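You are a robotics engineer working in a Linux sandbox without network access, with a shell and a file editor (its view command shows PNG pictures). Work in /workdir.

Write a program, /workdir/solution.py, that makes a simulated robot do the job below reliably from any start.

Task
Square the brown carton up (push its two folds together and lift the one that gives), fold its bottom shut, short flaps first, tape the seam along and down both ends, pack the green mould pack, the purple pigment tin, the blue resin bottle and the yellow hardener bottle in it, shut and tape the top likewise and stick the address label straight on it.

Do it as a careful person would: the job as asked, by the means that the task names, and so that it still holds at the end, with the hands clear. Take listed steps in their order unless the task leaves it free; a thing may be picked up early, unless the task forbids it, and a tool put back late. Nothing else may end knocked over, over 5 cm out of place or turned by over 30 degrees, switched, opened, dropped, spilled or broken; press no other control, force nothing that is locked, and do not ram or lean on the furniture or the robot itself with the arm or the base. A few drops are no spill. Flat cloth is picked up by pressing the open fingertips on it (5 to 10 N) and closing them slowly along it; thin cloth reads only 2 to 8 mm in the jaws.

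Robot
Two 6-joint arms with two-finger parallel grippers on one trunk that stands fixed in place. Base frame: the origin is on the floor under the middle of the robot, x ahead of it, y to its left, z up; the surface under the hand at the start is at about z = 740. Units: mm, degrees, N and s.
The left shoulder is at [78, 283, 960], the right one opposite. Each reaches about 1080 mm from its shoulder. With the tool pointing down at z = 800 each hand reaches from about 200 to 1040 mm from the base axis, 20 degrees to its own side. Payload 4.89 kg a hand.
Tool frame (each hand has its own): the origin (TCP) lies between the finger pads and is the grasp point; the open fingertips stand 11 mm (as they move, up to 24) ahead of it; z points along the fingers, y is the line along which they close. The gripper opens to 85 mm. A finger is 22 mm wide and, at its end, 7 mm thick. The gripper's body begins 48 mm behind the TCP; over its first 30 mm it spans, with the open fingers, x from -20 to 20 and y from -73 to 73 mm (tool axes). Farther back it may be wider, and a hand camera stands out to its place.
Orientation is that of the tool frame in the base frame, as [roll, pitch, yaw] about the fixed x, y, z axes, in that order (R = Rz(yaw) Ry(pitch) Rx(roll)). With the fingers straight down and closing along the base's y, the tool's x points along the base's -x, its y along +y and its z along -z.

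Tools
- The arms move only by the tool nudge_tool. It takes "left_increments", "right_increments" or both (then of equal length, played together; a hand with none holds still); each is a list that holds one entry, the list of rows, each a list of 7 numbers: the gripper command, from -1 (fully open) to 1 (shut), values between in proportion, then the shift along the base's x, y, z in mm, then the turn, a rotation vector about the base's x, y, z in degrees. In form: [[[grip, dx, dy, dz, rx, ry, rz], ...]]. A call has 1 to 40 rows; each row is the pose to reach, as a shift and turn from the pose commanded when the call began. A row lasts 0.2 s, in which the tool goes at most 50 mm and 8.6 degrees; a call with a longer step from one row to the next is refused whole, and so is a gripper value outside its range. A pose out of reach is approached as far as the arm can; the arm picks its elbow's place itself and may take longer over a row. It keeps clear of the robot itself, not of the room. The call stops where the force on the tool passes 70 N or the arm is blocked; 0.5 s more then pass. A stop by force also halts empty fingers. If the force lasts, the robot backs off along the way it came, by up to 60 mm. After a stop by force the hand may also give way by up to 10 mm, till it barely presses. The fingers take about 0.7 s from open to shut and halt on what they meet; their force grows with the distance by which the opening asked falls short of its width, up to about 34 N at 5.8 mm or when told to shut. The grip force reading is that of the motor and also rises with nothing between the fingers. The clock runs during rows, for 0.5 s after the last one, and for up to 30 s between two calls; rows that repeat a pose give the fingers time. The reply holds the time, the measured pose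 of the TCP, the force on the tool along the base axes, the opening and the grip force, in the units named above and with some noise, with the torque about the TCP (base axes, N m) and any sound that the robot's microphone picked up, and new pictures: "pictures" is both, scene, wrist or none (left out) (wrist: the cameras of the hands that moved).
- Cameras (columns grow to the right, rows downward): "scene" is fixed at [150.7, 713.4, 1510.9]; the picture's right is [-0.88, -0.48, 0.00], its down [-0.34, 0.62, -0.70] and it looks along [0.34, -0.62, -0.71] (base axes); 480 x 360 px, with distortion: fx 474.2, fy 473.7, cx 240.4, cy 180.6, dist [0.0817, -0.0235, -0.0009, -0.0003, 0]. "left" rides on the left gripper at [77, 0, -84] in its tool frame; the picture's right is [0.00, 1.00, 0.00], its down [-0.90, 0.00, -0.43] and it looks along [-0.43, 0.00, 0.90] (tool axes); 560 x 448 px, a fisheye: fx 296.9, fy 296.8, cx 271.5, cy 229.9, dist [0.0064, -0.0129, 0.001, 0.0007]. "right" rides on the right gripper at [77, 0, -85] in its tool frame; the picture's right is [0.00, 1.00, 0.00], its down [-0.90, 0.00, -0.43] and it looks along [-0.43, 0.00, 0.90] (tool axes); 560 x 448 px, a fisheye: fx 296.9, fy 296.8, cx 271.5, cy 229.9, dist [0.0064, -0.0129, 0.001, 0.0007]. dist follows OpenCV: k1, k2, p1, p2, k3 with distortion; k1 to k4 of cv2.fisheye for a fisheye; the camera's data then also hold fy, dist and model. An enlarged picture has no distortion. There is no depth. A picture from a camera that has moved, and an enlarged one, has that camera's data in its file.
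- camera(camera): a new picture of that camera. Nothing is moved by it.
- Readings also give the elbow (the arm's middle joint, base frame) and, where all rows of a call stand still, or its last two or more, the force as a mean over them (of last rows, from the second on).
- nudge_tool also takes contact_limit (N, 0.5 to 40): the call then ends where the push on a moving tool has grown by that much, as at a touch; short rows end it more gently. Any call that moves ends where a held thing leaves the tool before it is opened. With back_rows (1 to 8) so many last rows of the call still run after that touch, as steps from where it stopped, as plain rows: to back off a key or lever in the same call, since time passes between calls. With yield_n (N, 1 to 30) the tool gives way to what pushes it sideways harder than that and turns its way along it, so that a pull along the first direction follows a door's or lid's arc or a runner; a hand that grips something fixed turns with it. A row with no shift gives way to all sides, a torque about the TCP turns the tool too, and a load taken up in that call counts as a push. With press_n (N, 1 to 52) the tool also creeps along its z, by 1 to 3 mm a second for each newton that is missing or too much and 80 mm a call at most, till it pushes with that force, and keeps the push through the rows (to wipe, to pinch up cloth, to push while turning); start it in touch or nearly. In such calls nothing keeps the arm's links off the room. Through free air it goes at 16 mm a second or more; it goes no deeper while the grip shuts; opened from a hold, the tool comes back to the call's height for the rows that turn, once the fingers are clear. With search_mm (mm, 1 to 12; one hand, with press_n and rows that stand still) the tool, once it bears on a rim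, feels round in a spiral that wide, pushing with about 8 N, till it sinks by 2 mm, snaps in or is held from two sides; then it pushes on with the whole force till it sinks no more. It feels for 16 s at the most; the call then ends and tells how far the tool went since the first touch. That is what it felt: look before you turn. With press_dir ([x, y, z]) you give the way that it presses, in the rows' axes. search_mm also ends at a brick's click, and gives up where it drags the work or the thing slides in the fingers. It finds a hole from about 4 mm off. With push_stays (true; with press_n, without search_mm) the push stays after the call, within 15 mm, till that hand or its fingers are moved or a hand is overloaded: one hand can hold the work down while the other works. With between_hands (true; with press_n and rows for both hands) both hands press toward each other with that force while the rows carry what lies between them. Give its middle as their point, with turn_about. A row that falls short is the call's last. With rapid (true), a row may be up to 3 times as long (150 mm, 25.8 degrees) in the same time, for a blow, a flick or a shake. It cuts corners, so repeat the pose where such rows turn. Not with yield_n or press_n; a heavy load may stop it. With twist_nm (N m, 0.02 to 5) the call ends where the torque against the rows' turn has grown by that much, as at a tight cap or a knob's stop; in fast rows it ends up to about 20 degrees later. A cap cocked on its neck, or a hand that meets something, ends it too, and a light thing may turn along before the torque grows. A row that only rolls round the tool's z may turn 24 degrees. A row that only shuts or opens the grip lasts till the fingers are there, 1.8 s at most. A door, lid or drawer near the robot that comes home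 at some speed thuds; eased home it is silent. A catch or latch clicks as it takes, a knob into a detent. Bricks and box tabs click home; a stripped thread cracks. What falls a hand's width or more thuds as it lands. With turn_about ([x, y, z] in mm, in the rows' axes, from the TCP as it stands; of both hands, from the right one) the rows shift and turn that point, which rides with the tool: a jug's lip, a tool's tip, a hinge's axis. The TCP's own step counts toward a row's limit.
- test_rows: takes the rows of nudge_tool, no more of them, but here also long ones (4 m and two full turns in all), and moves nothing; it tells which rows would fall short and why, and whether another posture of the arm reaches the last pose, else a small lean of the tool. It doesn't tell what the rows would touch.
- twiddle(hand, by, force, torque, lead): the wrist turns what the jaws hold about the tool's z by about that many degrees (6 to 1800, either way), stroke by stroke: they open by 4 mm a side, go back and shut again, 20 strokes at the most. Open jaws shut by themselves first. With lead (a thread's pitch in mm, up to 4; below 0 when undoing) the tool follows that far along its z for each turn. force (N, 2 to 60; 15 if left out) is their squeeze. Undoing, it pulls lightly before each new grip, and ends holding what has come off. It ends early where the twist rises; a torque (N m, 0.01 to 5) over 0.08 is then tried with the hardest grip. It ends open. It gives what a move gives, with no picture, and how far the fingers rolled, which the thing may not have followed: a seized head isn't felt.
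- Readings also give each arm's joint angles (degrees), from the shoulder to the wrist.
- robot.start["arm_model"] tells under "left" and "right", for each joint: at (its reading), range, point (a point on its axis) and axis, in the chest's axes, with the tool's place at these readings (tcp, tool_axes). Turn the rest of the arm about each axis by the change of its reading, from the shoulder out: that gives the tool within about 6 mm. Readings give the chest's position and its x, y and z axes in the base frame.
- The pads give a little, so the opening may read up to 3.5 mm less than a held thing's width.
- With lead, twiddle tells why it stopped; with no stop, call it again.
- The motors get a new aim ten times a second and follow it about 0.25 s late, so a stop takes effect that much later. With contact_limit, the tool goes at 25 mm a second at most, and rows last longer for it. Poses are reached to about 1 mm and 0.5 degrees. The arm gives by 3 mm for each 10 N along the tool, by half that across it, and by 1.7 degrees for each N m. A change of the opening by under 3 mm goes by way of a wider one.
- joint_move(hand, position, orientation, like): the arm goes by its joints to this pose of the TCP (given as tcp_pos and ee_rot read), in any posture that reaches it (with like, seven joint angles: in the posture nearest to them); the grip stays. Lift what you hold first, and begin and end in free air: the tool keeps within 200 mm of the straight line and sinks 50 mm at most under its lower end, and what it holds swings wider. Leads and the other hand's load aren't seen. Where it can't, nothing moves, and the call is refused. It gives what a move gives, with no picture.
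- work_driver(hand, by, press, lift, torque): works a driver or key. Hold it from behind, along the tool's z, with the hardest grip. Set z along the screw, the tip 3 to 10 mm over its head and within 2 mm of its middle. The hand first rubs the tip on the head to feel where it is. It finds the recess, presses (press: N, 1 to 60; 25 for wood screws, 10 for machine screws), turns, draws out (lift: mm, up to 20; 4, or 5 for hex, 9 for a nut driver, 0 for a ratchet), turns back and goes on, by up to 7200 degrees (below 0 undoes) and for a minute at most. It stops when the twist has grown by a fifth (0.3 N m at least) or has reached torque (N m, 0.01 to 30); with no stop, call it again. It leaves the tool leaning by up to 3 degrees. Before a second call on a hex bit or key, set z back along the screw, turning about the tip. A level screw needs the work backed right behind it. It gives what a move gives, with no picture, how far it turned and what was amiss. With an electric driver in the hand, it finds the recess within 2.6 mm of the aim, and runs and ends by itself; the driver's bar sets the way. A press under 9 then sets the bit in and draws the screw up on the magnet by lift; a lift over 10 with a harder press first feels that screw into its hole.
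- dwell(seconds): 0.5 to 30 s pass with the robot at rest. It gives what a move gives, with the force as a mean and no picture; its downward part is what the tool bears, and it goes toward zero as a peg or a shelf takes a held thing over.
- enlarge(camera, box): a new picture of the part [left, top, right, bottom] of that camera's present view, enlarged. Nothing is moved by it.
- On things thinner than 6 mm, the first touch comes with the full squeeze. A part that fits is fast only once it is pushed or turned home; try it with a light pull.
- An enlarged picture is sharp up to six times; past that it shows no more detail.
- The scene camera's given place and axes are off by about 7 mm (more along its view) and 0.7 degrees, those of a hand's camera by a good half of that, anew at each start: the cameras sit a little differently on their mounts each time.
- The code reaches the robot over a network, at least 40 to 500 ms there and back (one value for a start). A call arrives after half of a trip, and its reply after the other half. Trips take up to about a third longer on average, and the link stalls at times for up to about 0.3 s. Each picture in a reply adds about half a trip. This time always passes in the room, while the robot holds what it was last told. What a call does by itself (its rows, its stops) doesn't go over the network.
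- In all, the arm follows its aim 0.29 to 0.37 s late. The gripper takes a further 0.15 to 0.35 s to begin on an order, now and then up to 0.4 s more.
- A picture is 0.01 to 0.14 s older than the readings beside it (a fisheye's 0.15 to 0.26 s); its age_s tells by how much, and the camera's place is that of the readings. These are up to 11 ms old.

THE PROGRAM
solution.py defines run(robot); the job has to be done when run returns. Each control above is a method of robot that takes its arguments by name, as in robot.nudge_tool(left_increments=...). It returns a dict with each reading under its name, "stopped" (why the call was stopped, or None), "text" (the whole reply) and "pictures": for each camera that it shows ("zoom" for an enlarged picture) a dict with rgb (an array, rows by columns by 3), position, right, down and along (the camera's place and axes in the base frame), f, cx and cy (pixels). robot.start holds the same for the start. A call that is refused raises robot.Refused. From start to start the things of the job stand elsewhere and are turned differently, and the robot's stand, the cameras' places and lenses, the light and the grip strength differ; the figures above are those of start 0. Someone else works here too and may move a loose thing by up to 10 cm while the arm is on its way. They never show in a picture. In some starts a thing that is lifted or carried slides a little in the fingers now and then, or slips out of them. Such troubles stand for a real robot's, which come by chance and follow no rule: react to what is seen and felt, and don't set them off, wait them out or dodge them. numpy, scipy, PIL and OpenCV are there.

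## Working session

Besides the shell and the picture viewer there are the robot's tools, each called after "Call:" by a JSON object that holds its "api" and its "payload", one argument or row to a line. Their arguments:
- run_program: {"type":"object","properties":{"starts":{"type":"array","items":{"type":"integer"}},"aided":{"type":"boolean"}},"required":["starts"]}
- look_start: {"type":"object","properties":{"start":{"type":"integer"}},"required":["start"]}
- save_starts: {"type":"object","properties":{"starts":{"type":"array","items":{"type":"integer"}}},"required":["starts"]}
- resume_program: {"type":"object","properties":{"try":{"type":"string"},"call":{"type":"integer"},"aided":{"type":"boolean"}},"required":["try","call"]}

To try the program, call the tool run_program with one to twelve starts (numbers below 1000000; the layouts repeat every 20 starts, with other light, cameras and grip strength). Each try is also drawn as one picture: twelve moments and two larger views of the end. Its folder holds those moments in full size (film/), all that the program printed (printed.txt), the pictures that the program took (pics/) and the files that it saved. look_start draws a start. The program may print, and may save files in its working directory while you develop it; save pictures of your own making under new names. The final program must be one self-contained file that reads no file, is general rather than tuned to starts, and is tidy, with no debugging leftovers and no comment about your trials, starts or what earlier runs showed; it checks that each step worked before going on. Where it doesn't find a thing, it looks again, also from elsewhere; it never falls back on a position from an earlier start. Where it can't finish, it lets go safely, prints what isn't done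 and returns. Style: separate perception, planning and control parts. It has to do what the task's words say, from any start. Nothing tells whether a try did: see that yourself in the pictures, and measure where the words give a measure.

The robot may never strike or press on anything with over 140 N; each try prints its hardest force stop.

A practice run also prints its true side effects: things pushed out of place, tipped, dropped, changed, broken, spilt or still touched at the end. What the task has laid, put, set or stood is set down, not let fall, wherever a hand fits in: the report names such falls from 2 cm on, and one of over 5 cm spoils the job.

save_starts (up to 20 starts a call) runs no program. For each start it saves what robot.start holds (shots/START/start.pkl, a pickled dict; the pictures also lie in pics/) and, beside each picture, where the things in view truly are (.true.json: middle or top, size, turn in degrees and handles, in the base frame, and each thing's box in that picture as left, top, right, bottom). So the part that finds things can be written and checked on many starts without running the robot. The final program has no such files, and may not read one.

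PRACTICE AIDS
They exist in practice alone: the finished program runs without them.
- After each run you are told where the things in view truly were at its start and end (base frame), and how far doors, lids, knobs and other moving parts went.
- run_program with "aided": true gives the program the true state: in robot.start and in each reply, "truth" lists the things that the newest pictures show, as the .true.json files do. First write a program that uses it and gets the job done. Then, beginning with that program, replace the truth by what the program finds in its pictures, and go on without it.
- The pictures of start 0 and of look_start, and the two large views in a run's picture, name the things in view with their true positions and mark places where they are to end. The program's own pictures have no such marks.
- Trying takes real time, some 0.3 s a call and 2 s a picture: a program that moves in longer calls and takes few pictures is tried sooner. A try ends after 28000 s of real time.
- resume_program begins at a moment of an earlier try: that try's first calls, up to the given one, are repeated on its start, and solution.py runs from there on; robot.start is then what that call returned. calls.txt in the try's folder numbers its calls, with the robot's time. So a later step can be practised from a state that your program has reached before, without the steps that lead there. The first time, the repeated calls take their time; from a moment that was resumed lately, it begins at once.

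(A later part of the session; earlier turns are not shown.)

```bash
cd /workdir && sed -n 1,430p work.py
```

```text
from eyes import *
from plan import *

# ================================================================ control: the arms


class Lost(Failed):
    """What a hand held has left it."""


class Arms:
    """Keeps track of what both hands were told and of what they hold, and moves them."""

    def __init__(self, robot):
        self.robot, self.reply = robot, robot.start
        self.aim = {hand: self.pose(hand) for hand in HANDS}
        self.openings, self.loads, self.held, self.heard = {hand: 85.0 for hand in HANDS}, {}, {}, ""

    def pose(self, hand):
        return tool_pose(self.reply, hand)

    def force(self, hand):
        return vec(*self.reply.get(hand + "_mean force", self.reply[hand + "_ft_force"]))

    def width(self, hand):
        return self.reply[hand + "_opening"]

    def free(self):
        return [hand for hand in HANDS if hand not in self.loads]

    def row(self, hand, pose):
        aim = self.aim[hand]
        grip = np.clip(1 - self.openings[hand] / 42.5, -1, 1)
        return [float(value) for value in (grip, *(pose.p - aim.p), *rotvec(pose.R @ aim.R.T))]

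    def follow(self, paths, speed=200.0, spin=38.0, hold=0, openings=None, **options):
        """Goes through waypoints and stands still for `hold` rows. Returns why the robot stopped early, or None."""
        def rows_through(paths):
            dense = densify({hand: [self.aim[hand], *path] for hand, path in paths.items()}, speed * 0.2, spin * 0.2)
            return {hand: path[1:] for hand, path in dense.items()}

        self.openings.update(openings or {})
        rows = rows_through({hand: path + path[-1:] * hold for hand, path in paths.items()})
        while any(rows.values()):
            increments = {hand + "_increments": [[self.row(hand, pose) for pose in path[:40]]] for hand, path in rows.items()}
            self.reply = self.robot.nudge_tool(**increments, **options)
            self.heard += self.reply.get("heard") or ""
            stop = self.reply["stopped"] or ("out of reach" if "out of reach" in self.reply["text"] else None)
            self.aim.update({hand: self.pose(hand) if stop else path[:40][-1] for hand, path in rows.items()})
            left = re.search(r"row (\d+) \((\w+) hand\): the held thing left", stop or "")
            for hand in list(self.loads):
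                if left and left[2] == hand or self.width(hand) < self.held[hand] - 12:
                    del self.loads[hand]
                    raise Lost(f"it slipped out of the {hand} hand")
            if stop and not left:
                return stop
            rows = rows_through({hand: path[int(left[1]) - 1:] for hand, path in rows.items()}) if left else {hand: path[40:] for hand, path in rows.items()}
        return None

    def move(self, paths, **options):
        """As follow, where nothing should stop the hands."""
        stop = self.follow(paths, **options)
        require(not stop, f"a move was stopped ({stop})")

    def shift(self, hand, by, **options):
        self.move({hand: [self.aim[hand] + by]}, **options)

    def touch(self, hand, by, limit=3):
        """Moves slowly until the hand meets something."""
        require(self.follow({hand: [self.aim[hand] + by]}, speed=15, contact_limit=limit), "a hand met nothing where it should")

    def press(self, hand, force):
        """Sets the force with which a hand that rests on something bears down."""
        for _ in range(4):
            missing = force - self.force(hand)[2]
            if abs(missing) < 2.5:
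                break
            self.shift(hand, -np.clip(0.3 * missing, -3, 3) * Z, hold=3)

    def grip(self, hand, opening):
        self.move({hand: [self.aim[hand]]}, openings={hand: opening}, hold=3)

    def take(self, hand, balls):
        """Notes that a shut hand holds a thing of some shape."""
        self.loads[hand], self.held[hand] = balls, self.width(hand)

    def release(self, hand, opening):
        del self.loads[hand]
        self.grip(hand, opening)

    def lower(self, hand, rest):
        """Lowers a hand until what it holds is borne: at about the pose expected, or else twice at the same height."""
        for _ in range(6):
            before = self.aim[hand].p[2]
            if not self.follow({hand: [rest - 12 * Z]}, speed=15, contact_limit=3) or self.aim[hand].p[2] < rest.p[2] + 5 or before - self.aim[hand].p[2] < 3:
                break

    def rise(self, hands, height):
        self.follow({hand: [self.aim[hand] + max(height - self.aim[hand].p[2], 0) * Z] for hand in hands}, contact_limit=15)

    def let_go(self):
        """Sets down what the hands still hold, and lifts them clear."""
        for hand in list(self.loads):
            with contextlib.suppress(Lost):
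                self.lower(hand, Frame((*self.aim[hand].p[:2], TABLE + 20), self.aim[hand].R))
                self.release(hand, self.width(hand) + 30)
        self.rise(HANDS, 1060)

    def wait(self, seconds):
        self.reply = self.robot.dwell(seconds=seconds)

    def settle(self, hands, **options):
        """Lets hands come to rest, and draws the record of the free ones' aims toward where they are."""
        self.move({hand: [self.aim[hand]] for hand in hands}, **options)
        for hand in set(hands) & set(self.free()):
            aim, pose = self.aim[hand], self.pose(hand)
            self.aim[hand] = aim.toward(pose, 1.0 if aim.apart(pose)[0] > 6 else 0.4)
        return self.reply

    def travel(self, goals, obstacles, openings=None):
        """Brings hands to poses through free air; after a stop, from higher up and one at a time."""
        openings = {hand: width for hand, width in (openings or {}).items() if hand not in self.loads}
        widths = {hand: min(85, max(self.width(hand), openings.get(hand, 0))) for hand in HANDS}
        for attempt in range(3):
            due = {hand: goal for hand, goal in goals.items() if max(goal.apart(self.aim[hand])) > 0.01}
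            ways = plan_trip(self.aim, due, widths, self.loads, obstacles, attempt == 0) if due else []
            if not any(self.follow(way, speed=240, spin=42, openings={hand: openings[hand] for hand in way if hand in openings}) for way in ways):
                return
            self.rise(due, max(self.aim[hand].p[2] for hand in due) + 40)
        raise Failed("the hands are stopped on their way")

    def go_to(self, motion, obstacles):
        """Brings hands to the start of a motion, and an idle one out of its way."""
        self.travel({hand: motion.start.get(hand) or plan_rest(hand, self.aim[hand], motion, obstacles) for hand in HANDS}, obstacles, motion.openings)


class Roller:
    """Rolls the held gun over the carton with set forces, allowing for the give of the arm and of the jaws."""

    TWIST = 4.3e-5  # radians for each N mm

    def __init__(self, arms, carton, grip):
        self.arms, self.carton, self.grip, self.offset = arms, carton, grip, np.zeros(3)

    def give(self, pose, force):
        gun = pose @ self.grip.inverse()
        lever, along, total = gun @ ROLLER - pose.p, pose.R[:, 2], force + GUN_WEIGHT
        torque = np.cross(lever, force) + np.cross(gun @ ROLL - pose.p, GUN_WEIGHT)
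        return 0.15 * (total + dot(total, along) * along) + self.TWIST * np.cross(torque, lever)

    def normal(self, slope):
        return self.carton.frame.R @ vec(sin(slope), 0, cos(slope))

    def pose(self, x, z, tilt, slope, force):
        pose = gun_pose(self.carton, x, z, tilt) @ self.grip + self.offset
        return pose - self.give(pose, force * self.normal(slope))

    def roll(self, stations, hold=0):
        self.arms.move({"right": [self.pose(*station) for station in stations]}, speed=25, spin=20, hold=hold)

    def bear(self, station, tolerance):
        """Rolls to a station and corrects the course until the force is within the tolerance."""
        normal, wanted = self.normal(station[3]), station[4]
        for _ in range(6):
            self.roll([station], hold=3)
            pose, excess = self.arms.aim["right"], dot(self.arms.force("right") - GUN_WEIGHT, normal) - wanted
            self.offset = np.clip(self.offset + normal * excess * dot(self.give(pose, normal) - self.give(pose, 0 * normal), normal), -25, 25)
            if abs(excess) < tolerance * wanted:
                break

    def run_over(self, stations):
        for k, station in enumerate(stations):
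            self.bear(station, 0.6 if k else 0.3)

    def cut(self, stations):
        """Tips the gun until its blade is heard to part the tape."""
        self.arms.heard = ""
        for station in stations + [(*station[:4], 2 * station[4]) for station in stations[1:]]:
            self.roll([station], hold=3)
            if "snap" in self.arms.heard:
                break


# ================================================================ control: looking about

BEARINGS = {"left": 55, "right": -125}, {"left": 125, "right": -55}, {"left": 90, "right": -90}
OVERHEAD = [Block(Frame((800, 0, TABLE)), (700, 2000, 540))]


class Lookout:
    """Takes the hands' cameras to where they see things, and keeps the bench up to date."""

    def __init__(self, arms):
        self.arms, self.cameras, self.bench = arms, Cameras(), None

    def snap(self, hands, masking_loads=True):
        return self.cameras.pictures(self.arms.settle(hands, pictures="wrist"), self.arms.loads if masking_loads else {})

    def tours(self):
        """Replies with pictures of the whole bench: from one round of viewpoints and, if asked again, from another as well."""
        arms, replies = self.arms, []
        for shift in (vec(0, 0, 0), vec(-50, 60, 30)):
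            for station in plan_survey(shift):
                arms.travel(station, OVERHEAD)
                replies.append(arms.settle(HANDS, pictures="wrist"))
            yield replies

    def survey(self):
        arms, first = self.arms, self.arms.reply
        arms.move({hand: [Frame((*pose.p[:2], 1130), pose.R)] for hand, pose in arms.aim.items()})
        for replies in self.tours():
            self.bench, missing = find_bench(self.cameras.learn([first, *replies]))
            if not missing:
                return self.bench
        raise Failed("no picture shows the " + " or the ".join(missing))

    def take_stock(self):
        """Finds the gun anew however it lies, and with it the carton and the goods, which it may have struck."""
        bench = self.bench
        self.arms.rise(HANDS, 1100)
        for replies in self.tours():
            pictures = [picture for reply in replies for picture in self.cameras.pictures(reply, {})]
            carton, score = place_carton(pictures, place_carton(pictures[::3], bench.carton, 220, 45)[0], 12, 4)
            gun = find_fallen_gun(pictures, (TABLE, carton.frame.p[2] + TOP))
            if gun and score >= CARTON_SEEN:
                break
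        else:
            raise Failed("no picture shows where the tape gun fell")
        bench.put_carton(carton)
        bench.gun = gun
        for item in bench.movable():
            foot = bench.goods[item]
            bench.goods[item] = refind_item(pictures, item, foot) or find_fallen(pictures, item, around(foot.p, 280), bench.floors) or foot

    def take_looks(self, looks):
        pictures = []
        for look in joined(looks):
            self.arms.go_to(look, self.bench.obstacles())
            pictures += self.snap(look.start)
            self.refresh(pictures)
        return pictures

    def search(self, target, find, name):
        """Looks at a point with the free hands, from one pair of sides after another, until `find` has a result."""
        for bearings in BEARINGS:
            pictures = self.take_looks([plan_look(hand, target, bearings[hand], self.bench.obstacles()) for hand in self.arms.free()])
            found = find(pictures) if pictures else None
            if found is not None:
                return found
        raise Failed(f"no picture shows the {name}")

    def refresh(self, pictures):
        """Notes goods that have been moved."""
        for item in self.bench.movable():
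            foot = self.bench.goods[item]
            found = find_item(pictures, item, around(foot.p, 120)) if stands(foot) else None
            if found is not None and norm(found.p - foot.p) > 8:
                self.bench.goods[item] = found

    def find(self, thing, pictures):
        """The pose that pictures show for a thing near its known place, or None."""
        bench, window = self.bench, around(self.bench.pose(thing).p, 120)
        if thing == "gun":
            found = lies_ready(bench.gun) and find_gun(pictures, window, bench.gun.yaw + np.arange(-60, 61, 6))
            return found or (bench.gun if shows_gun(pictures, bench.gun) else None)
        if thing == "label":
            return find_label(pictures, window, bench.label.yaw + np.arange(-30, 31, 6))
        if thing in GOODS:
            return refind_item(pictures, thing, bench.goods[thing])
        if bench.carton is None:
            return find_flat(pictures, window)
        carton, score = place_carton(pictures, bench.carton, 24, 9)
        if score < CARTON_SEEN:
            carton, score = place_carton(pictures, place_carton(pictures, bench.carton, 120, 36)[0], 12, 4)
        return carton.frame if score >= CARTON_SEEN else None

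    def find_anywhere(self, thing, pictures):
        """As find, but goods may have fallen over or rolled away."""
        if thing in GOODS:
            return find_fallen(pictures, thing, around(self.bench.pose(thing).p, 280), self.bench.floors)
        return self.find(thing, pictures)

    def locate(self, thing):
        if thing == "gun":
            self.take_stock()
        else:
            self.bench.put(thing, self.search(self.bench.pose(thing).p, lambda pictures: self.find_anywhere(thing, pictures), thing))

    def shift_seen(self, thing, pictures):
        """How far from its known place pictures show a thing; if that is little, it becomes its known place."""
        known, found = self.bench.pose(thing), self.find(thing, pictures)
        shift = np.inf if found is None else norm(found.p - known.p)
        if shift < 12:
            self.bench.put(thing, found)
        return shift

    def in_place(self, thing, hands):
        """Whether a thing is still in its place, as seen from where the hands are."""
        found = self.find(thing, self.snap(hands))
        return found is not None and norm(found.p - self.bench.pose(thing).p) < 6

    def look_inside(self, hand):
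        """Finds the open carton and the goods packed in it from where a hand is. Returns the goods that it does not see in their places."""
        pictures = self.snap([hand])
        frame = self.find("carton", pictures)
        if frame is None:
            self.locate("carton")
        else:
            self.bench.put("carton", frame)
        return [item for item in GOODS if item in self.bench.packed and self.shift_seen(item, pictures) >= 12]

    def taped(self):
        """Whether there is tape all along the seam and down its two ends."""
        bench = self.bench
        pictures = self.take_looks(plan_end_looks(bench.carton, bench.obstacles()))

        def find(more):
            frame = self.find("carton", more)
            if frame is not None:
                bench.put("carton", frame)
                pictures.extend(more)
                shares = find_tape(pictures, bench.carton)
                return False if any(share < 0.8 for share in shares if share is not None) else None if None in shares else True

        return self.search(bench.carton.frame.p, find, "tape on the carton")

    def label_slant(self, side):
        """The angle between the seam and the label that is stuck beside it."""
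        def find(pictures):
            frame = self.find("carton", pictures)
            if frame is None:
                return None
            label = find_stuck_label(pictures, label_place(self.bench.carton.changed(frame=frame), side))
            return label and abs(wrap(label.yaw - frame.yaw, 180))

        return self.search(self.bench.carton.frame.p, find, "label on the carton")

    def gauge(self, carton):
        """Finds the carton that has just been let go in about some pose, and how far from square it is."""
        def find(pictures):
            found, score = find_skew(pictures, carton, 24 if carton.lies else 0)
            return found if score >= CARTON_SEEN else None

        self.bench.put_carton(carton)
        self.bench.put_carton(self.search(carton.frame.p, find, "carton"))
        return abs(self.bench.carton.skew)

    def inspect(self, upper, walls):
        """Finds the standing carton and the angles of the flaps that were just moved."""
        def find(pictures):
            carton = self.bench.carton
            for _ in range(2):
                carton, score = place_carton(pictures, find_flaps(pictures, carton, walls), 15, 6)
            return carton if score >= CARTON_SEEN else None

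        self.bench.carton = self.bench.carton.changed(upper=upper)
        self.bench.carton = self.search(self.bench.carton.frame.p, find, "carton")
        return self.bench.carton.upper[list(walls)]


# ================================================================ control: the job


class Job:
    def __init__(self, robot):
        self.arms = Arms(robot)
        self.lookout = Lookout(self.arms)
        self.bench = self.bottom_spot = self.top_spot = self.busy = None

    def steps(self):
        return [("find the things", self.prepare), ("square the carton up", self.square), ("stand it bottom up", self.stand_up),
                ("fold its bottom shut", self.shut), ("tape its bottom", self.tape), ("turn it over", self.turn_over), ("open its top wide", self.splay),
                *((f"pack the {item}", functools.partial(self.pack, GOODS[:k + 1])) for k, item in enumerate(GOODS)),
                ("fold its top shut", self.shut), ("tape its top", self.tape), ("stick the label on", self.label)]

    def prepare(self):
        bench = self.bench = self.lookout.survey()
        self.bottom_spot, self.top_spot = plan_spots(bench)
        self.busy = Series(map(sparing, steps_before_packing(bench, self.bottom_spot, self.top_spot)))
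        self.busy.append(plan_making_up(bench, plan_flat_place(bench), self.bottom_spot))
        self.clear(self.busy)
        obstacles = bench.obstacles("carton", *GOODS) + upright(self.top_spot, SPLAYED).blocks()
        for item in GOODS:
            if plan_packing_pick(item, bench.goods[item], obstacles).margin < TIGHT:
                self.park(item, self.busy)

    # ---------------------------------------------------------------- coming near

    def go_to(self, motion):
        self.arms.go_to(motion, self.bench.obstacles())

    def make_room(self, thing, planner, *leaving, then=None):
        """Plans a motion on a thing. Empty hands first move the carton and the goods that leave no room for it.

        `then` plans what is done to the carton with the thing in the hand, which needs room as well."""
        bench, empty = self.bench, not self.arms.loads

        def planned(planner, *things):
            return sparing(lambda *without: planner(bench.obstacles(*things, *(bench.movable(*leaving) if without and empty else ()))))

        def plans():
            return Series([planned(planner, thing)] + ([planned(then, thing, "carton")] if then else []))

        series = plans()
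        goal = plan_shift(bench, lambda: plans().margin) if series.margin <= 0 and empty and bench.carton else None
        if goal:
            self.carry(goal)
            series = plans()
        require(series.margin > -SLACK, f"there is no room for the hands at the {thing}")
        if empty:
            self.clear(series, thing, *leaving)
        return series[0]

    def approach(self, thing, planner, *leaving, prepare=lambda: None, then=None):
        """Makes room for a motion on a thing and goes to its start; again if the thing has been moved meanwhile."""
        for _ in range(4):
            prepare()
            motion = self.make_room(thing, planner, *leaving, then=then)
            self.go_to(motion)
            known = self.bench.pose(thing)
            if self.lookout.in_place(thing, motion.start):
                return motion
            self.lookout.locate(thing)
            if norm(self.bench.pose(thing).p - known.p) < 3:
                self.go_to(motion)
                return motion
        raise Failed(f"the {thing} does not stay in its place")

    def grasp(self, thing, planner, width, *leaving, then=None):
        """Shuts a hand on a thing of some width; after a miss, looks for it and tries again. Returns the motion."""
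```

```bash
cd /workdir && sed -n 430,876p work.py
```

```text
        """Shuts a hand on a thing of some width; after a miss, looks for it and tries again. Returns the motion."""
        arms, doubted = self.arms, False
        for _ in range(5):
            pick = self.approach(thing, planner, *leaving, then=then)
            hand, known = pick.hand, self.bench.pose(thing)
            above, near, grasp = pick["down"][hand]
            if not arms.follow({hand: [near]}, hold=1) and (doubted or self.lookout.in_place(thing, [hand])):
                if not arms.follow({hand: [grasp]}, contact_limit=6):
                    arms.grip(hand, 0)
                    if abs(arms.width(hand) - width + 0.5) < 4:
                        return pick
                    arms.grip(hand, pick.openings[hand])
            arms.move({hand: [near, above]}, speed=150)
            self.lookout.locate(thing)
            doubted = norm(self.bench.pose(thing).p - known.p) < 3
        raise Failed(f"the fingers get no hold on the {thing}")

    def drag(self, thing, planner, force):
        """Presses on a thing with some force, slides it over the table and looks where it has got to."""
        arms, motion = self.arms, self.approach(thing, planner)
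        hand = motion.hand
        arms.move(motion["down"])
        if arms.follow({hand: [arms.aim[hand] - 24 * Z]}, speed=15, contact_limit=3):
            arms.press(hand, force)
            arms.move({hand: [Frame((*pose.p[:2], arms.aim[hand].p[2]), pose.R) for pose in motion["slide"][hand]]}, speed=50, spin=15, hold=1)
            self.bench.put(thing, motion.goal)
        arms.shift(hand, 110 * Z)
        self.lookout.locate(thing)

    def clear(self, plan, *leaving):
        """Moves aside the goods that stand in the way of a plan."""
        for item in self.bench.movable(*leaving):
            if balls_to(plan.balls, [item.block(self.bench.goods[item])]) < 8:
                self.park(item, Series([plan, self.busy]), *leaving)

    # ---------------------------------------------------------------- goods

    def set_down(self, item, put):
        """Lowers a held item and lets go of it, unless it meets something high above its place. Returns whether it did."""
        arms, hand = self.arms, put.hand
        above, near, place = put["down"][hand]
        arms.move({hand: [near]}, speed=120)
        arms.follow({hand: [place + 14 * Z]}, speed=25, contact_limit=3)
        arms.lower(hand, place)
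        if arms.aim[hand].p[2] > place.p[2] + 22:
            arms.move({hand: [near, above]}, speed=100)
            return False
        arms.release(hand, item.width + 10)
        arms.move({hand: [arms.aim[hand] @ Frame(-(item.depth + 8) * Z), above]})
        self.bench.goods[item] = put.foot
        return True

    def transfer(self, item, pick, aim):
        """Lifts a grasped item and sets it down in the way that `aim` leads to. Returns False, and where it fell, if it slips."""
        arms, bench, hand = self.arms, self.bench, pick.hand
        arms.take(hand, carried(pick.grip.inverse(), item.block(Frame()).balls()))
        bench.taken.add(item)
        try:
            arms.move({hand: pick["down"][hand][1::-1]}, speed=150)
            require(any(self.set_down(item, aim()) for _ in range(3)), f"something is in the way of the {item}")
            return True
        except Lost:
            bench.goods[item] = on_table(*arms.aim[hand].p[:2])
            arms.rise([hand], 960)
            self.lookout.locate(item)
            return False
        finally:
            bench.taken.remove(item)

    def park(self, item, busy, *leaving):
        """Stands an item on the table, out of the way of some motions."""
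        bench = self.bench

        def aim():
            self.go_to(put)
            return put

        for _ in range(5):
            pick = self.grasp(item, lambda obstacles: plan_parking_pick(item, bench.goods[item], obstacles), item.width, item, *leaving)
            put = plan_parking(item, pick, bench, self.top_spot, busy)
            if self.transfer(item, pick, aim):
                if self.lookout.shift_seen(item, self.lookout.snap([pick.hand])) >= 12 or pick.tilt not in dict(STANDING_GRIPS):
                    self.lookout.locate(item)
                if stands(bench.goods[item]):
                    return
        raise Failed(f"the {item} cannot be stood aside")

    def stow(self, item):
        """Puts an item that stands within reach into the carton, and checks on all that is in it."""
        bench, lookout = self.bench, self.lookout
        pick = self.grasp(item, lambda obstacles: plan_packing_pick(item, bench.goods[item], obstacles), item.width, item)

        def aim():
            for _ in range(3):
                put = plan_put(item, bench, pick.hand)
                self.go_to(put)
                lookout.look_inside(pick.hand)
                better = plan_put(item, bench, pick.hand, [put.yaw])
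                if max(better.start[pick.hand].apart(self.arms.aim[pick.hand])) < 15:
                    return better
            raise Failed("the carton does not stay in its place")

        if self.transfer(item, pick, aim):
            bench.packed.add(item)
        else:
            self.go_to(plan_put(item, bench, pick.hand))
        for other in lookout.look_inside(pick.hand):
            known = bench.goods[other]
            lookout.locate(other)
            if not stands(bench.goods[other]) or norm(bench.goods[other].p - known.p) > 15:
                bench.packed.remove(other)

    def pack(self, goods):
        """Sees to it that some goods are in the carton, upright and in their places as far as the fingers can reach them."""
        bench = self.bench
        for _ in range(10):
            item = next((item for item in goods if item not in bench.packed), None)
            if item is None:
                bench.taken.update(GOODS if len(goods) == len(GOODS) else ())
                return
            foot, obstacles = bench.goods[item], bench.obstacles(item, *bench.movable())
            if stands(foot) and plan_packing_pick(item, foot, obstacles).margin > 3:
                self.stow(item)
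            elif bench.inside(item) and plan_parking_pick(item, foot, obstacles).margin <= 0:
                bench.packed.add(item)
            else:
                self.park(item, self.busy)
        raise Failed(f"the {item} does not come to stand in the carton")

    # ---------------------------------------------------------------- making up the carton

    def make_room_for_squaring(self):
        """Slides the flat carton to where both hands can work on it."""
        for enough in (8, 5, 3, 1):
            place = plan_flat_place(self.bench, enough)
            if max(place.apart(self.bench.flat)) < 1:
                break
            self.drag("carton", lambda obstacles: plan_flat_drag(self.bench.flat, place, obstacles), 10)

    def start_opening(self, motion):
        """Squeezes the folds and begins to lift one. Returns the squeeze that remains: a flat that opens gives way."""
        arms = self.arms
        if arms.follow(motion["down"], speed=100) or arms.follow({hand: path[:1] for hand, path in motion["squeeze"].items()}, contact_limit=8):
            return 0.0
        for stage, speed in (("squeeze", 25), ("open", 40)):
            if arms.follow(motion[stage], speed=speed, hold=2):
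                return np.inf
        return norm((arms.force("left") - arms.force("right"))[:2]) / 2

    def square(self):
        arms, bench, height = self.arms, self.bench, 0.0
        for _ in range(5):
            motion = self.approach("carton", lambda obstacles: plan_squaring(bench.flat, obstacles, height), prepare=self.make_room_for_squaring)
            squeeze, known = self.start_opening(motion), bench.flat
            if 2.5 < squeeze < 11:
                break
            arms.move({hand: [arms.aim[hand].toward(path[-1], 0.8), path[-1], path[0]] for hand, path in motion["down"].items()}, speed=50)
            self.lookout.locate("carton")
            height += 0 if norm(bench.flat.p - known.p) > 40 else 2 if squeeze > 3 else -1.5
        else:
            raise Failed("the flat carton does not open")
        arms.move(motion["rise"], speed=70, spin=20)
        arms.move(motion["hand_over"], speed=150)
        arms.move(motion["over"], speed=50)
        arms.follow({motion.lifter: motion["press"][motion.lifter]}, speed=25, contact_limit=8)
        arms.wait(4)
        arms.move(motion["back"], speed=70)
        require(self.lookout.gauge(squared(bench.flat)) < 20, "the carton does not stay square")

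    def carry(self, goal):
        """Takes the carton between both hands and sets it down in a new pose."""
        arms, bench = self.arms, self.bench
        motion = self.approach("carton", lambda obstacles: plan_carry(bench.carton, goal, obstacles))
        arms.move(motion["near"])
        arms.move(motion["squeeze"], speed=40, hold=3)
        axis = unit(arms.aim["left"].p - arms.aim["right"].p)
        for _ in range(4):
            missing = 12 - dot(arms.force("left") - arms.force("right"), axis) / 2
            if abs(missing) < 3.5:
                break
            arms.move({hand: [arms.aim[hand] - SIDE[hand] * np.clip(0.25 * missing, -2, 2) * axis] for hand in HANDS}, hold=3)
        require(abs(missing) < 6, "the hands get no hold on the carton")
        nips = {hand: path[0].inverse() @ arms.aim[hand] for hand, path in motion["squeeze"].items()}
        stop = arms.follow({hand: [pose @ nips[hand] for pose in path] for hand, path in motion["carry"].items()}, speed=120, spin=28, hold=1)
        arms.follow({hand: [pose - (250 if stop else 11) * Z] for hand, pose in arms.aim.items()}, speed=15, contact_limit=2.5)
        axis = unit(arms.aim["left"].p - arms.aim["right"].p)
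        arms.move({hand: [pose + 20 * SIDE[hand] * axis] for hand, pose in arms.aim.items()}, speed=60)
        require(not stop, f"the carton met something ({stop})")
        arms.move(motion["away"])
        require(self.lookout.gauge(goal) < 25, "the carton does not stay square")

    def carry_through(self, planner):
        series = sparing(lambda *without: planner(self.bench.carton, self.bench.obstacles("carton", *without)))
        require(series.margin > -SLACK, "there is no room to turn the carton")
        self.clear(series)
        for motion in series:
            self.carry(motion.goal)

    def stand_up(self):
        self.carry_through(lambda carton, obstacles: plan_standing_up(carton, self.bottom_spot, obstacles))
        self.bench.carton = self.bench.carton.forward()
        self.busy.pop()

    def turn_over(self):
        self.carry_through(lambda carton, obstacles: plan_turning_over(carton, self.top_spot, obstacles))
        self.bench.carton = self.bench.carton.reversed().forward()
        self.busy = Series([splaying(self.bench.carton)])

    def fold(self, kind, force):
        """Folds a pair of flaps in, with some force at most. Returns the angles to which they spring back."""
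        arms, bench = self.arms, self.bench
        motion = self.approach("carton", lambda obstacles: plan_folding(bench.carton, kind, obstacles))
        arms.move(motion["beside"])
        jammed = arms.follow(motion["fold"], speed=50, **({"contact_limit": force} if kind == LONG else {}))
        if not jammed:
            arms.follow(motion["crease"], speed=25, contact_limit=force)
            arms.wait(10)
            start = np.argmin([norm(pose.p - arms.aim["left"].p) for pose in motion["back"]["left"]])
            arms.move({hand: path[start:] for hand, path in motion["back"].items()}, speed=70)
        arms.move(motion["away"])
        return self.lookout.inspect(bench.carton.with_flaps(kind, 86 if kind == SHORT else 10 if jammed else 40).upper, (kind, kind + 2))

    def shut(self):
        """Folds the short flaps and then the long ones; harder if they do not stay."""
        for short, long in ((6, 14), (12, 24), (16, 34)):
            if self.bench.carton.upper[LONG::2].max() < 15 and self.fold(SHORT, short).min() < 78 and short < 16:
                continue
            if self.fold(LONG, long).min() >= 27:
                return
        raise Failed("the flaps do not stay folded")

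    def splay(self):
        arms, bench = self.arms, self.bench
        motion = self.approach("carton", lambda obstacles: roomiest([splaying(bench.carton)], obstacles))
        arms.move(motion["inside"])
        arms.move(motion["bend"], speed=50, hold=4)
        for name in ("back", "clear", "away"):
            arms.move(motion[name], speed=100)
        require(self.lookout.inspect(SPLAYED, (1, 3)).max() < -30, "the long flaps do not stay open")

    # ---------------------------------------------------------------- taping

    def lift_gun(self, pick):
        """Lifts the handle in a soft grip, in which the gun swings down until it rests against the hand."""
        arms = self.arms
        arms.grip("right", arms.width("right") - 5.8 * 21 / max(arms.reply["right_grasp_force"], 10))
        arms.take("right", carried(USUAL_GRIP.inverse(), GUN_BALLS))
        self.bench.taken.add("gun")
        arms.move(pick["pivot"], speed=80, hold=4)
        arms.grip("right", 0)
        arms.move(pick["up"], speed=80, hold=2)

    def gun_grip(self):
        grip = find_grip(self.lookout.snap(["right"])[0], self.arms.pose("right"))
        require(grip is not None, "the gun does not sit right in the hand")
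        self.arms.loads["right"] = carried(grip.inverse(), GUN_BALLS)
        return grip

    def return_gun(self, pick):
        arms, bench = self.arms, self.bench
        self.go_to(Motion({"right": 22}, arms.loads, down={"right": [*pick["up"]["right"], pick.grip]}))
        droop = (pick.gun @ self.gun_grip()).apart(pick.grip)[1]
        way = pivoting(pick.gun, pick.grip, np.linspace(droop + 3, 0, 4))
        arms.move({"right": [way[0] + 20 * Z]}, speed=100)
        arms.move({"right": way}, speed=50, hold=2)
        arms.release("right", 60)
        arms.move({"right": pick["down"]["right"][1::-1]})
        bench.taken.remove("gun")
        bench.gun = pick.gun

    def hold_down(self, hold):
        for pose, opening in hold[1:]:
            self.arms.move({"left": [pose]}, speed=50, openings={"left": opening}, hold=3 * (pose is hold[-1][0]))
        self.arms.press("left", 12)

    def aim_gun(self):
        """Brings the gun and the left hand over the carton. Returns their plan and how the gun sits in the hand."""
        bench, grip = self.bench, self.gun_grip()
        for _ in range(3):
            plan = self.approach("carton", lambda obstacles: plan_taping(bench.carton, grip, obstacles))
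            seen = self.gun_grip()
            if max(seen.apart(grip)) < 3.5:
                return plan, grip
            grip = seen
        raise Failed("the gun does not stay still in the hand")

    def lay_strip(self):
        """Runs one strip of tape up the far end, along the seam and down the near end. Returns whether the tape took."""
        arms, bench = self.arms, self.bench
        (first, middle, last), grip = self.aim_gun()
        roller, route = Roller(arms, bench.carton, grip), last.route
        self.hold_down(first.hold)
        arms.move({"right": [roller.pose(*route["near"][1])]})
        arms.heard = ""
        roller.run_over(route["up"])
        roller.roll(route["corner"])
        roller.run_over(route["held"][:1])
        if "rip" not in arms.heard:
            arms.move({hand: [pose + 70 * Z] for hand, pose in arms.aim.items()}, speed=60)
            return False
        bench.carton = bench.carton.changed(upper=SHUT)
        roller.run_over(route["held"][1:])
        arms.shift("left", 60 * Z)
        arms.travel({"left": plan_rest("left", arms.aim["left"], middle, bench.obstacles())}, bench.obstacles())
        roller.run_over(route["free"])
        arms.travel({"left": last.hold[3][0] + 40 * Z}, bench.obstacles(), {"left": 44})
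        arms.settle(["left"])
        self.hold_down(last.hold[-3:])
        roller.roll(route["edge"] + route["hop"])
        roller.run_over(route["down"])
        roller.cut(route["cut"])
        arms.move({"right": [roller.pose(*station) for station in route["off"]]}, speed=60)
        arms.shift("left", 70 * Z)
        return True

    def fetch_gun(self, home):
        """Takes the fallen gun by the end of its handle, and lays it ready at or near its home."""
        arms, bench = self.arms, self.bench
        pick = self.grasp("gun", lambda obstacles: plan_gun_fetch(home, bench, obstacles), 22)
        hand, lay = pick.hand, pick.lay
        arms.take(hand, hanging_gun(pick.half))
        bench.taken.add("gun")
        with contextlib.suppress(Lost):
            arms.move(pick["up"], speed=80, hold=5)
            self.go_to(lay)
            arms.move(lay["swing"], speed=100, spin=25, hold=5)
            arms.touch(hand, -70 * Z, 2)
            rise = (arms.aim[hand].p - lay["draw"][hand][0].p) * Z
            arms.move({hand: [pose + rise * sin(angle) for pose, angle in zip(lay["draw"][hand], LAYING_ANGLES)]}, speed=60, hold=2)
            arms.release(hand, 50)
            arms.move(lay["up"])
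        bench.taken.remove("gun")
        self.lookout.take_stock()

    def recover_gun(self, home):
        """After the gun's fall, sees to it that it can be taken again and that the carton is back in its place."""
        arms, bench, lookout, carton = self.arms, self.bench, self.lookout, self.bench.carton
        arms.grip("right", 60)
        bench.taken.remove("gun")
        lookout.take_stock()
        for attempt in range(6):
            shift, twist = bench.carton.frame.apart(carton.frame)
            pushed, obstacles = shift > 30 or twist > 10, bench.obstacles("gun", *GOODS)
            takeable = lies_ready(bench.gun) and plan_gun_pick(bench.gun, obstacles).margin > 3
            if takeable and (attempt or not pushed):
                break
            if plan_gun_fetch(home, bench, obstacles).margin > 0:
                self.fetch_gun(home)
            elif takeable:
                break
            else:
                self.drag("gun", lambda obstacles: plan_gun_drag(bench, obstacles), 18)
        require(lies_ready(bench.gun), "the fallen tape gun cannot be laid ready")
        if pushed and plan_carry(bench.carton, carton, bench.obstacles("carton", *GOODS)).margin > 3:
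            self.carry(carton)

    def tape(self):
        """Takes the gun, lays a strip and puts the gun back; again if the strip is not whole or the gun slips."""
        bench, home, laid = self.bench, None, False
        for _ in range(5):
            pick = self.grasp("gun", lambda obstacles: plan_gun_pick(bench.gun, obstacles), 22,
                              then=lambda obstacles: plan_taping(bench.carton, USUAL_GRIP, obstacles))
            home = home or pick
            try:
                self.lift_gun(pick)
                laid = laid or self.lay_strip()
                self.return_gun(home)
            except Lost:
                self.recover_gun(home.gun)
            else:
                laid = laid and self.lookout.taped()
                if laid:
                    return
            if not laid:
                self.lookout.inspect(bench.carton.with_flaps(LONG, 62).upper, (1, 3))
        raise Failed("the tape does not stick all along")

    # ---------------------------------------------------------------- the label

    def peel(self):
        """Draws the label off its feeder. Returns the roll with which the hand holds it."""
        arms, bench = self.arms, self.bench
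        for _ in range(3):
            peel = self.approach("label", lambda obstacles: plan_peeling(bench.label, obstacles),
                                 then=lambda obstacles: plan_labelling(bench.carton, 90, obstacles))
            arms.move(peel["near"])
            for pose, opening in peel.steps:
                arms.move({"right": [pose]}, speed=50, openings={"right": opening}, hold=2)
            arms.take("right", HELD_LABEL_BALLS)
            arms.move(peel["draw"], speed=25)
            arms.move(peel["up"], speed=120)
            if self.lookout.shift_seen("label", self.lookout.snap(["right"])) > 25:
                bench.taken.add("label")
                return peel.roll
            arms.release("right", 30)
        raise Failed("the label does not come off its feeder")

    def hold_label_over_carton(self, roll):
        """Returns the motion that lays the label down straight, however it sits in the fingers."""
        arms, bench = self.arms, self.bench
        self.approach("carton", lambda obstacles: plan_labelling(bench.carton, roll, obstacles))
        for _ in range(3):
            seat = find_held_label(self.lookout.snap(["left"], masking_loads=False)[0], arms.pose("right"))
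            if seat is not None:
                lay = plan_labelling(bench.carton, roll, bench.obstacles("carton"), seat)
                self.go_to(lay)
                return lay
            arms.shift("left", bench.carton.frame.R @ vec(0, -25, 25))
        raise Failed("the label is not in the fingers")

    def lay_label(self):
        """Peels the label off and lays it on the carton. Returns on which side of the seam it lies."""
        arms = self.arms
        lay = self.hold_label_over_carton(self.peel())
        arms.move(lay["lay"], speed=40, hold=1)
        arms.move({"left": lay["press"]["left"]})
        arms.touch("left", -20 * Z, 6)
        arms.press("left", 11)
        arms.release("right", 16)
        for pose in lay["out"]["right"]:
            if norm(arms.force("right")) > 3:
                arms.press("left", 28)
            arms.move({"right": [pose]}, speed=30, hold=3)
        arms.shift("left", 40 * Z)
        return lay.side

    def label(self):
        arms, bench, side = self.arms, self.bench, self.lay_label()
        for pose in self.approach("carton", lambda obstacles: plan_smoothing(bench.carton, side, obstacles))["dabs"]["left"]:
            arms.move({"left": [pose + 17 * Z, pose]})
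            arms.touch("left", -20 * Z, 6)
            arms.shift("left", 25 * Z)
        arms.shift("left", 50 * Z)
        require(self.lookout.label_slant(side) < 8, "the label is crooked")


def run(robot):
    job = Job(robot)
    steps = job.steps()
    for k, (name, step) in enumerate(steps):
        try:
            step()
        except (Failed, robot.Refused) as trouble:
            print(f"Stopped because {trouble}. Not done: {'; '.join(name for name, _ in steps[k:])}.")
            break
    with contextlib.suppress(Failed, robot.Refused):
        job.arms.let_go()
```

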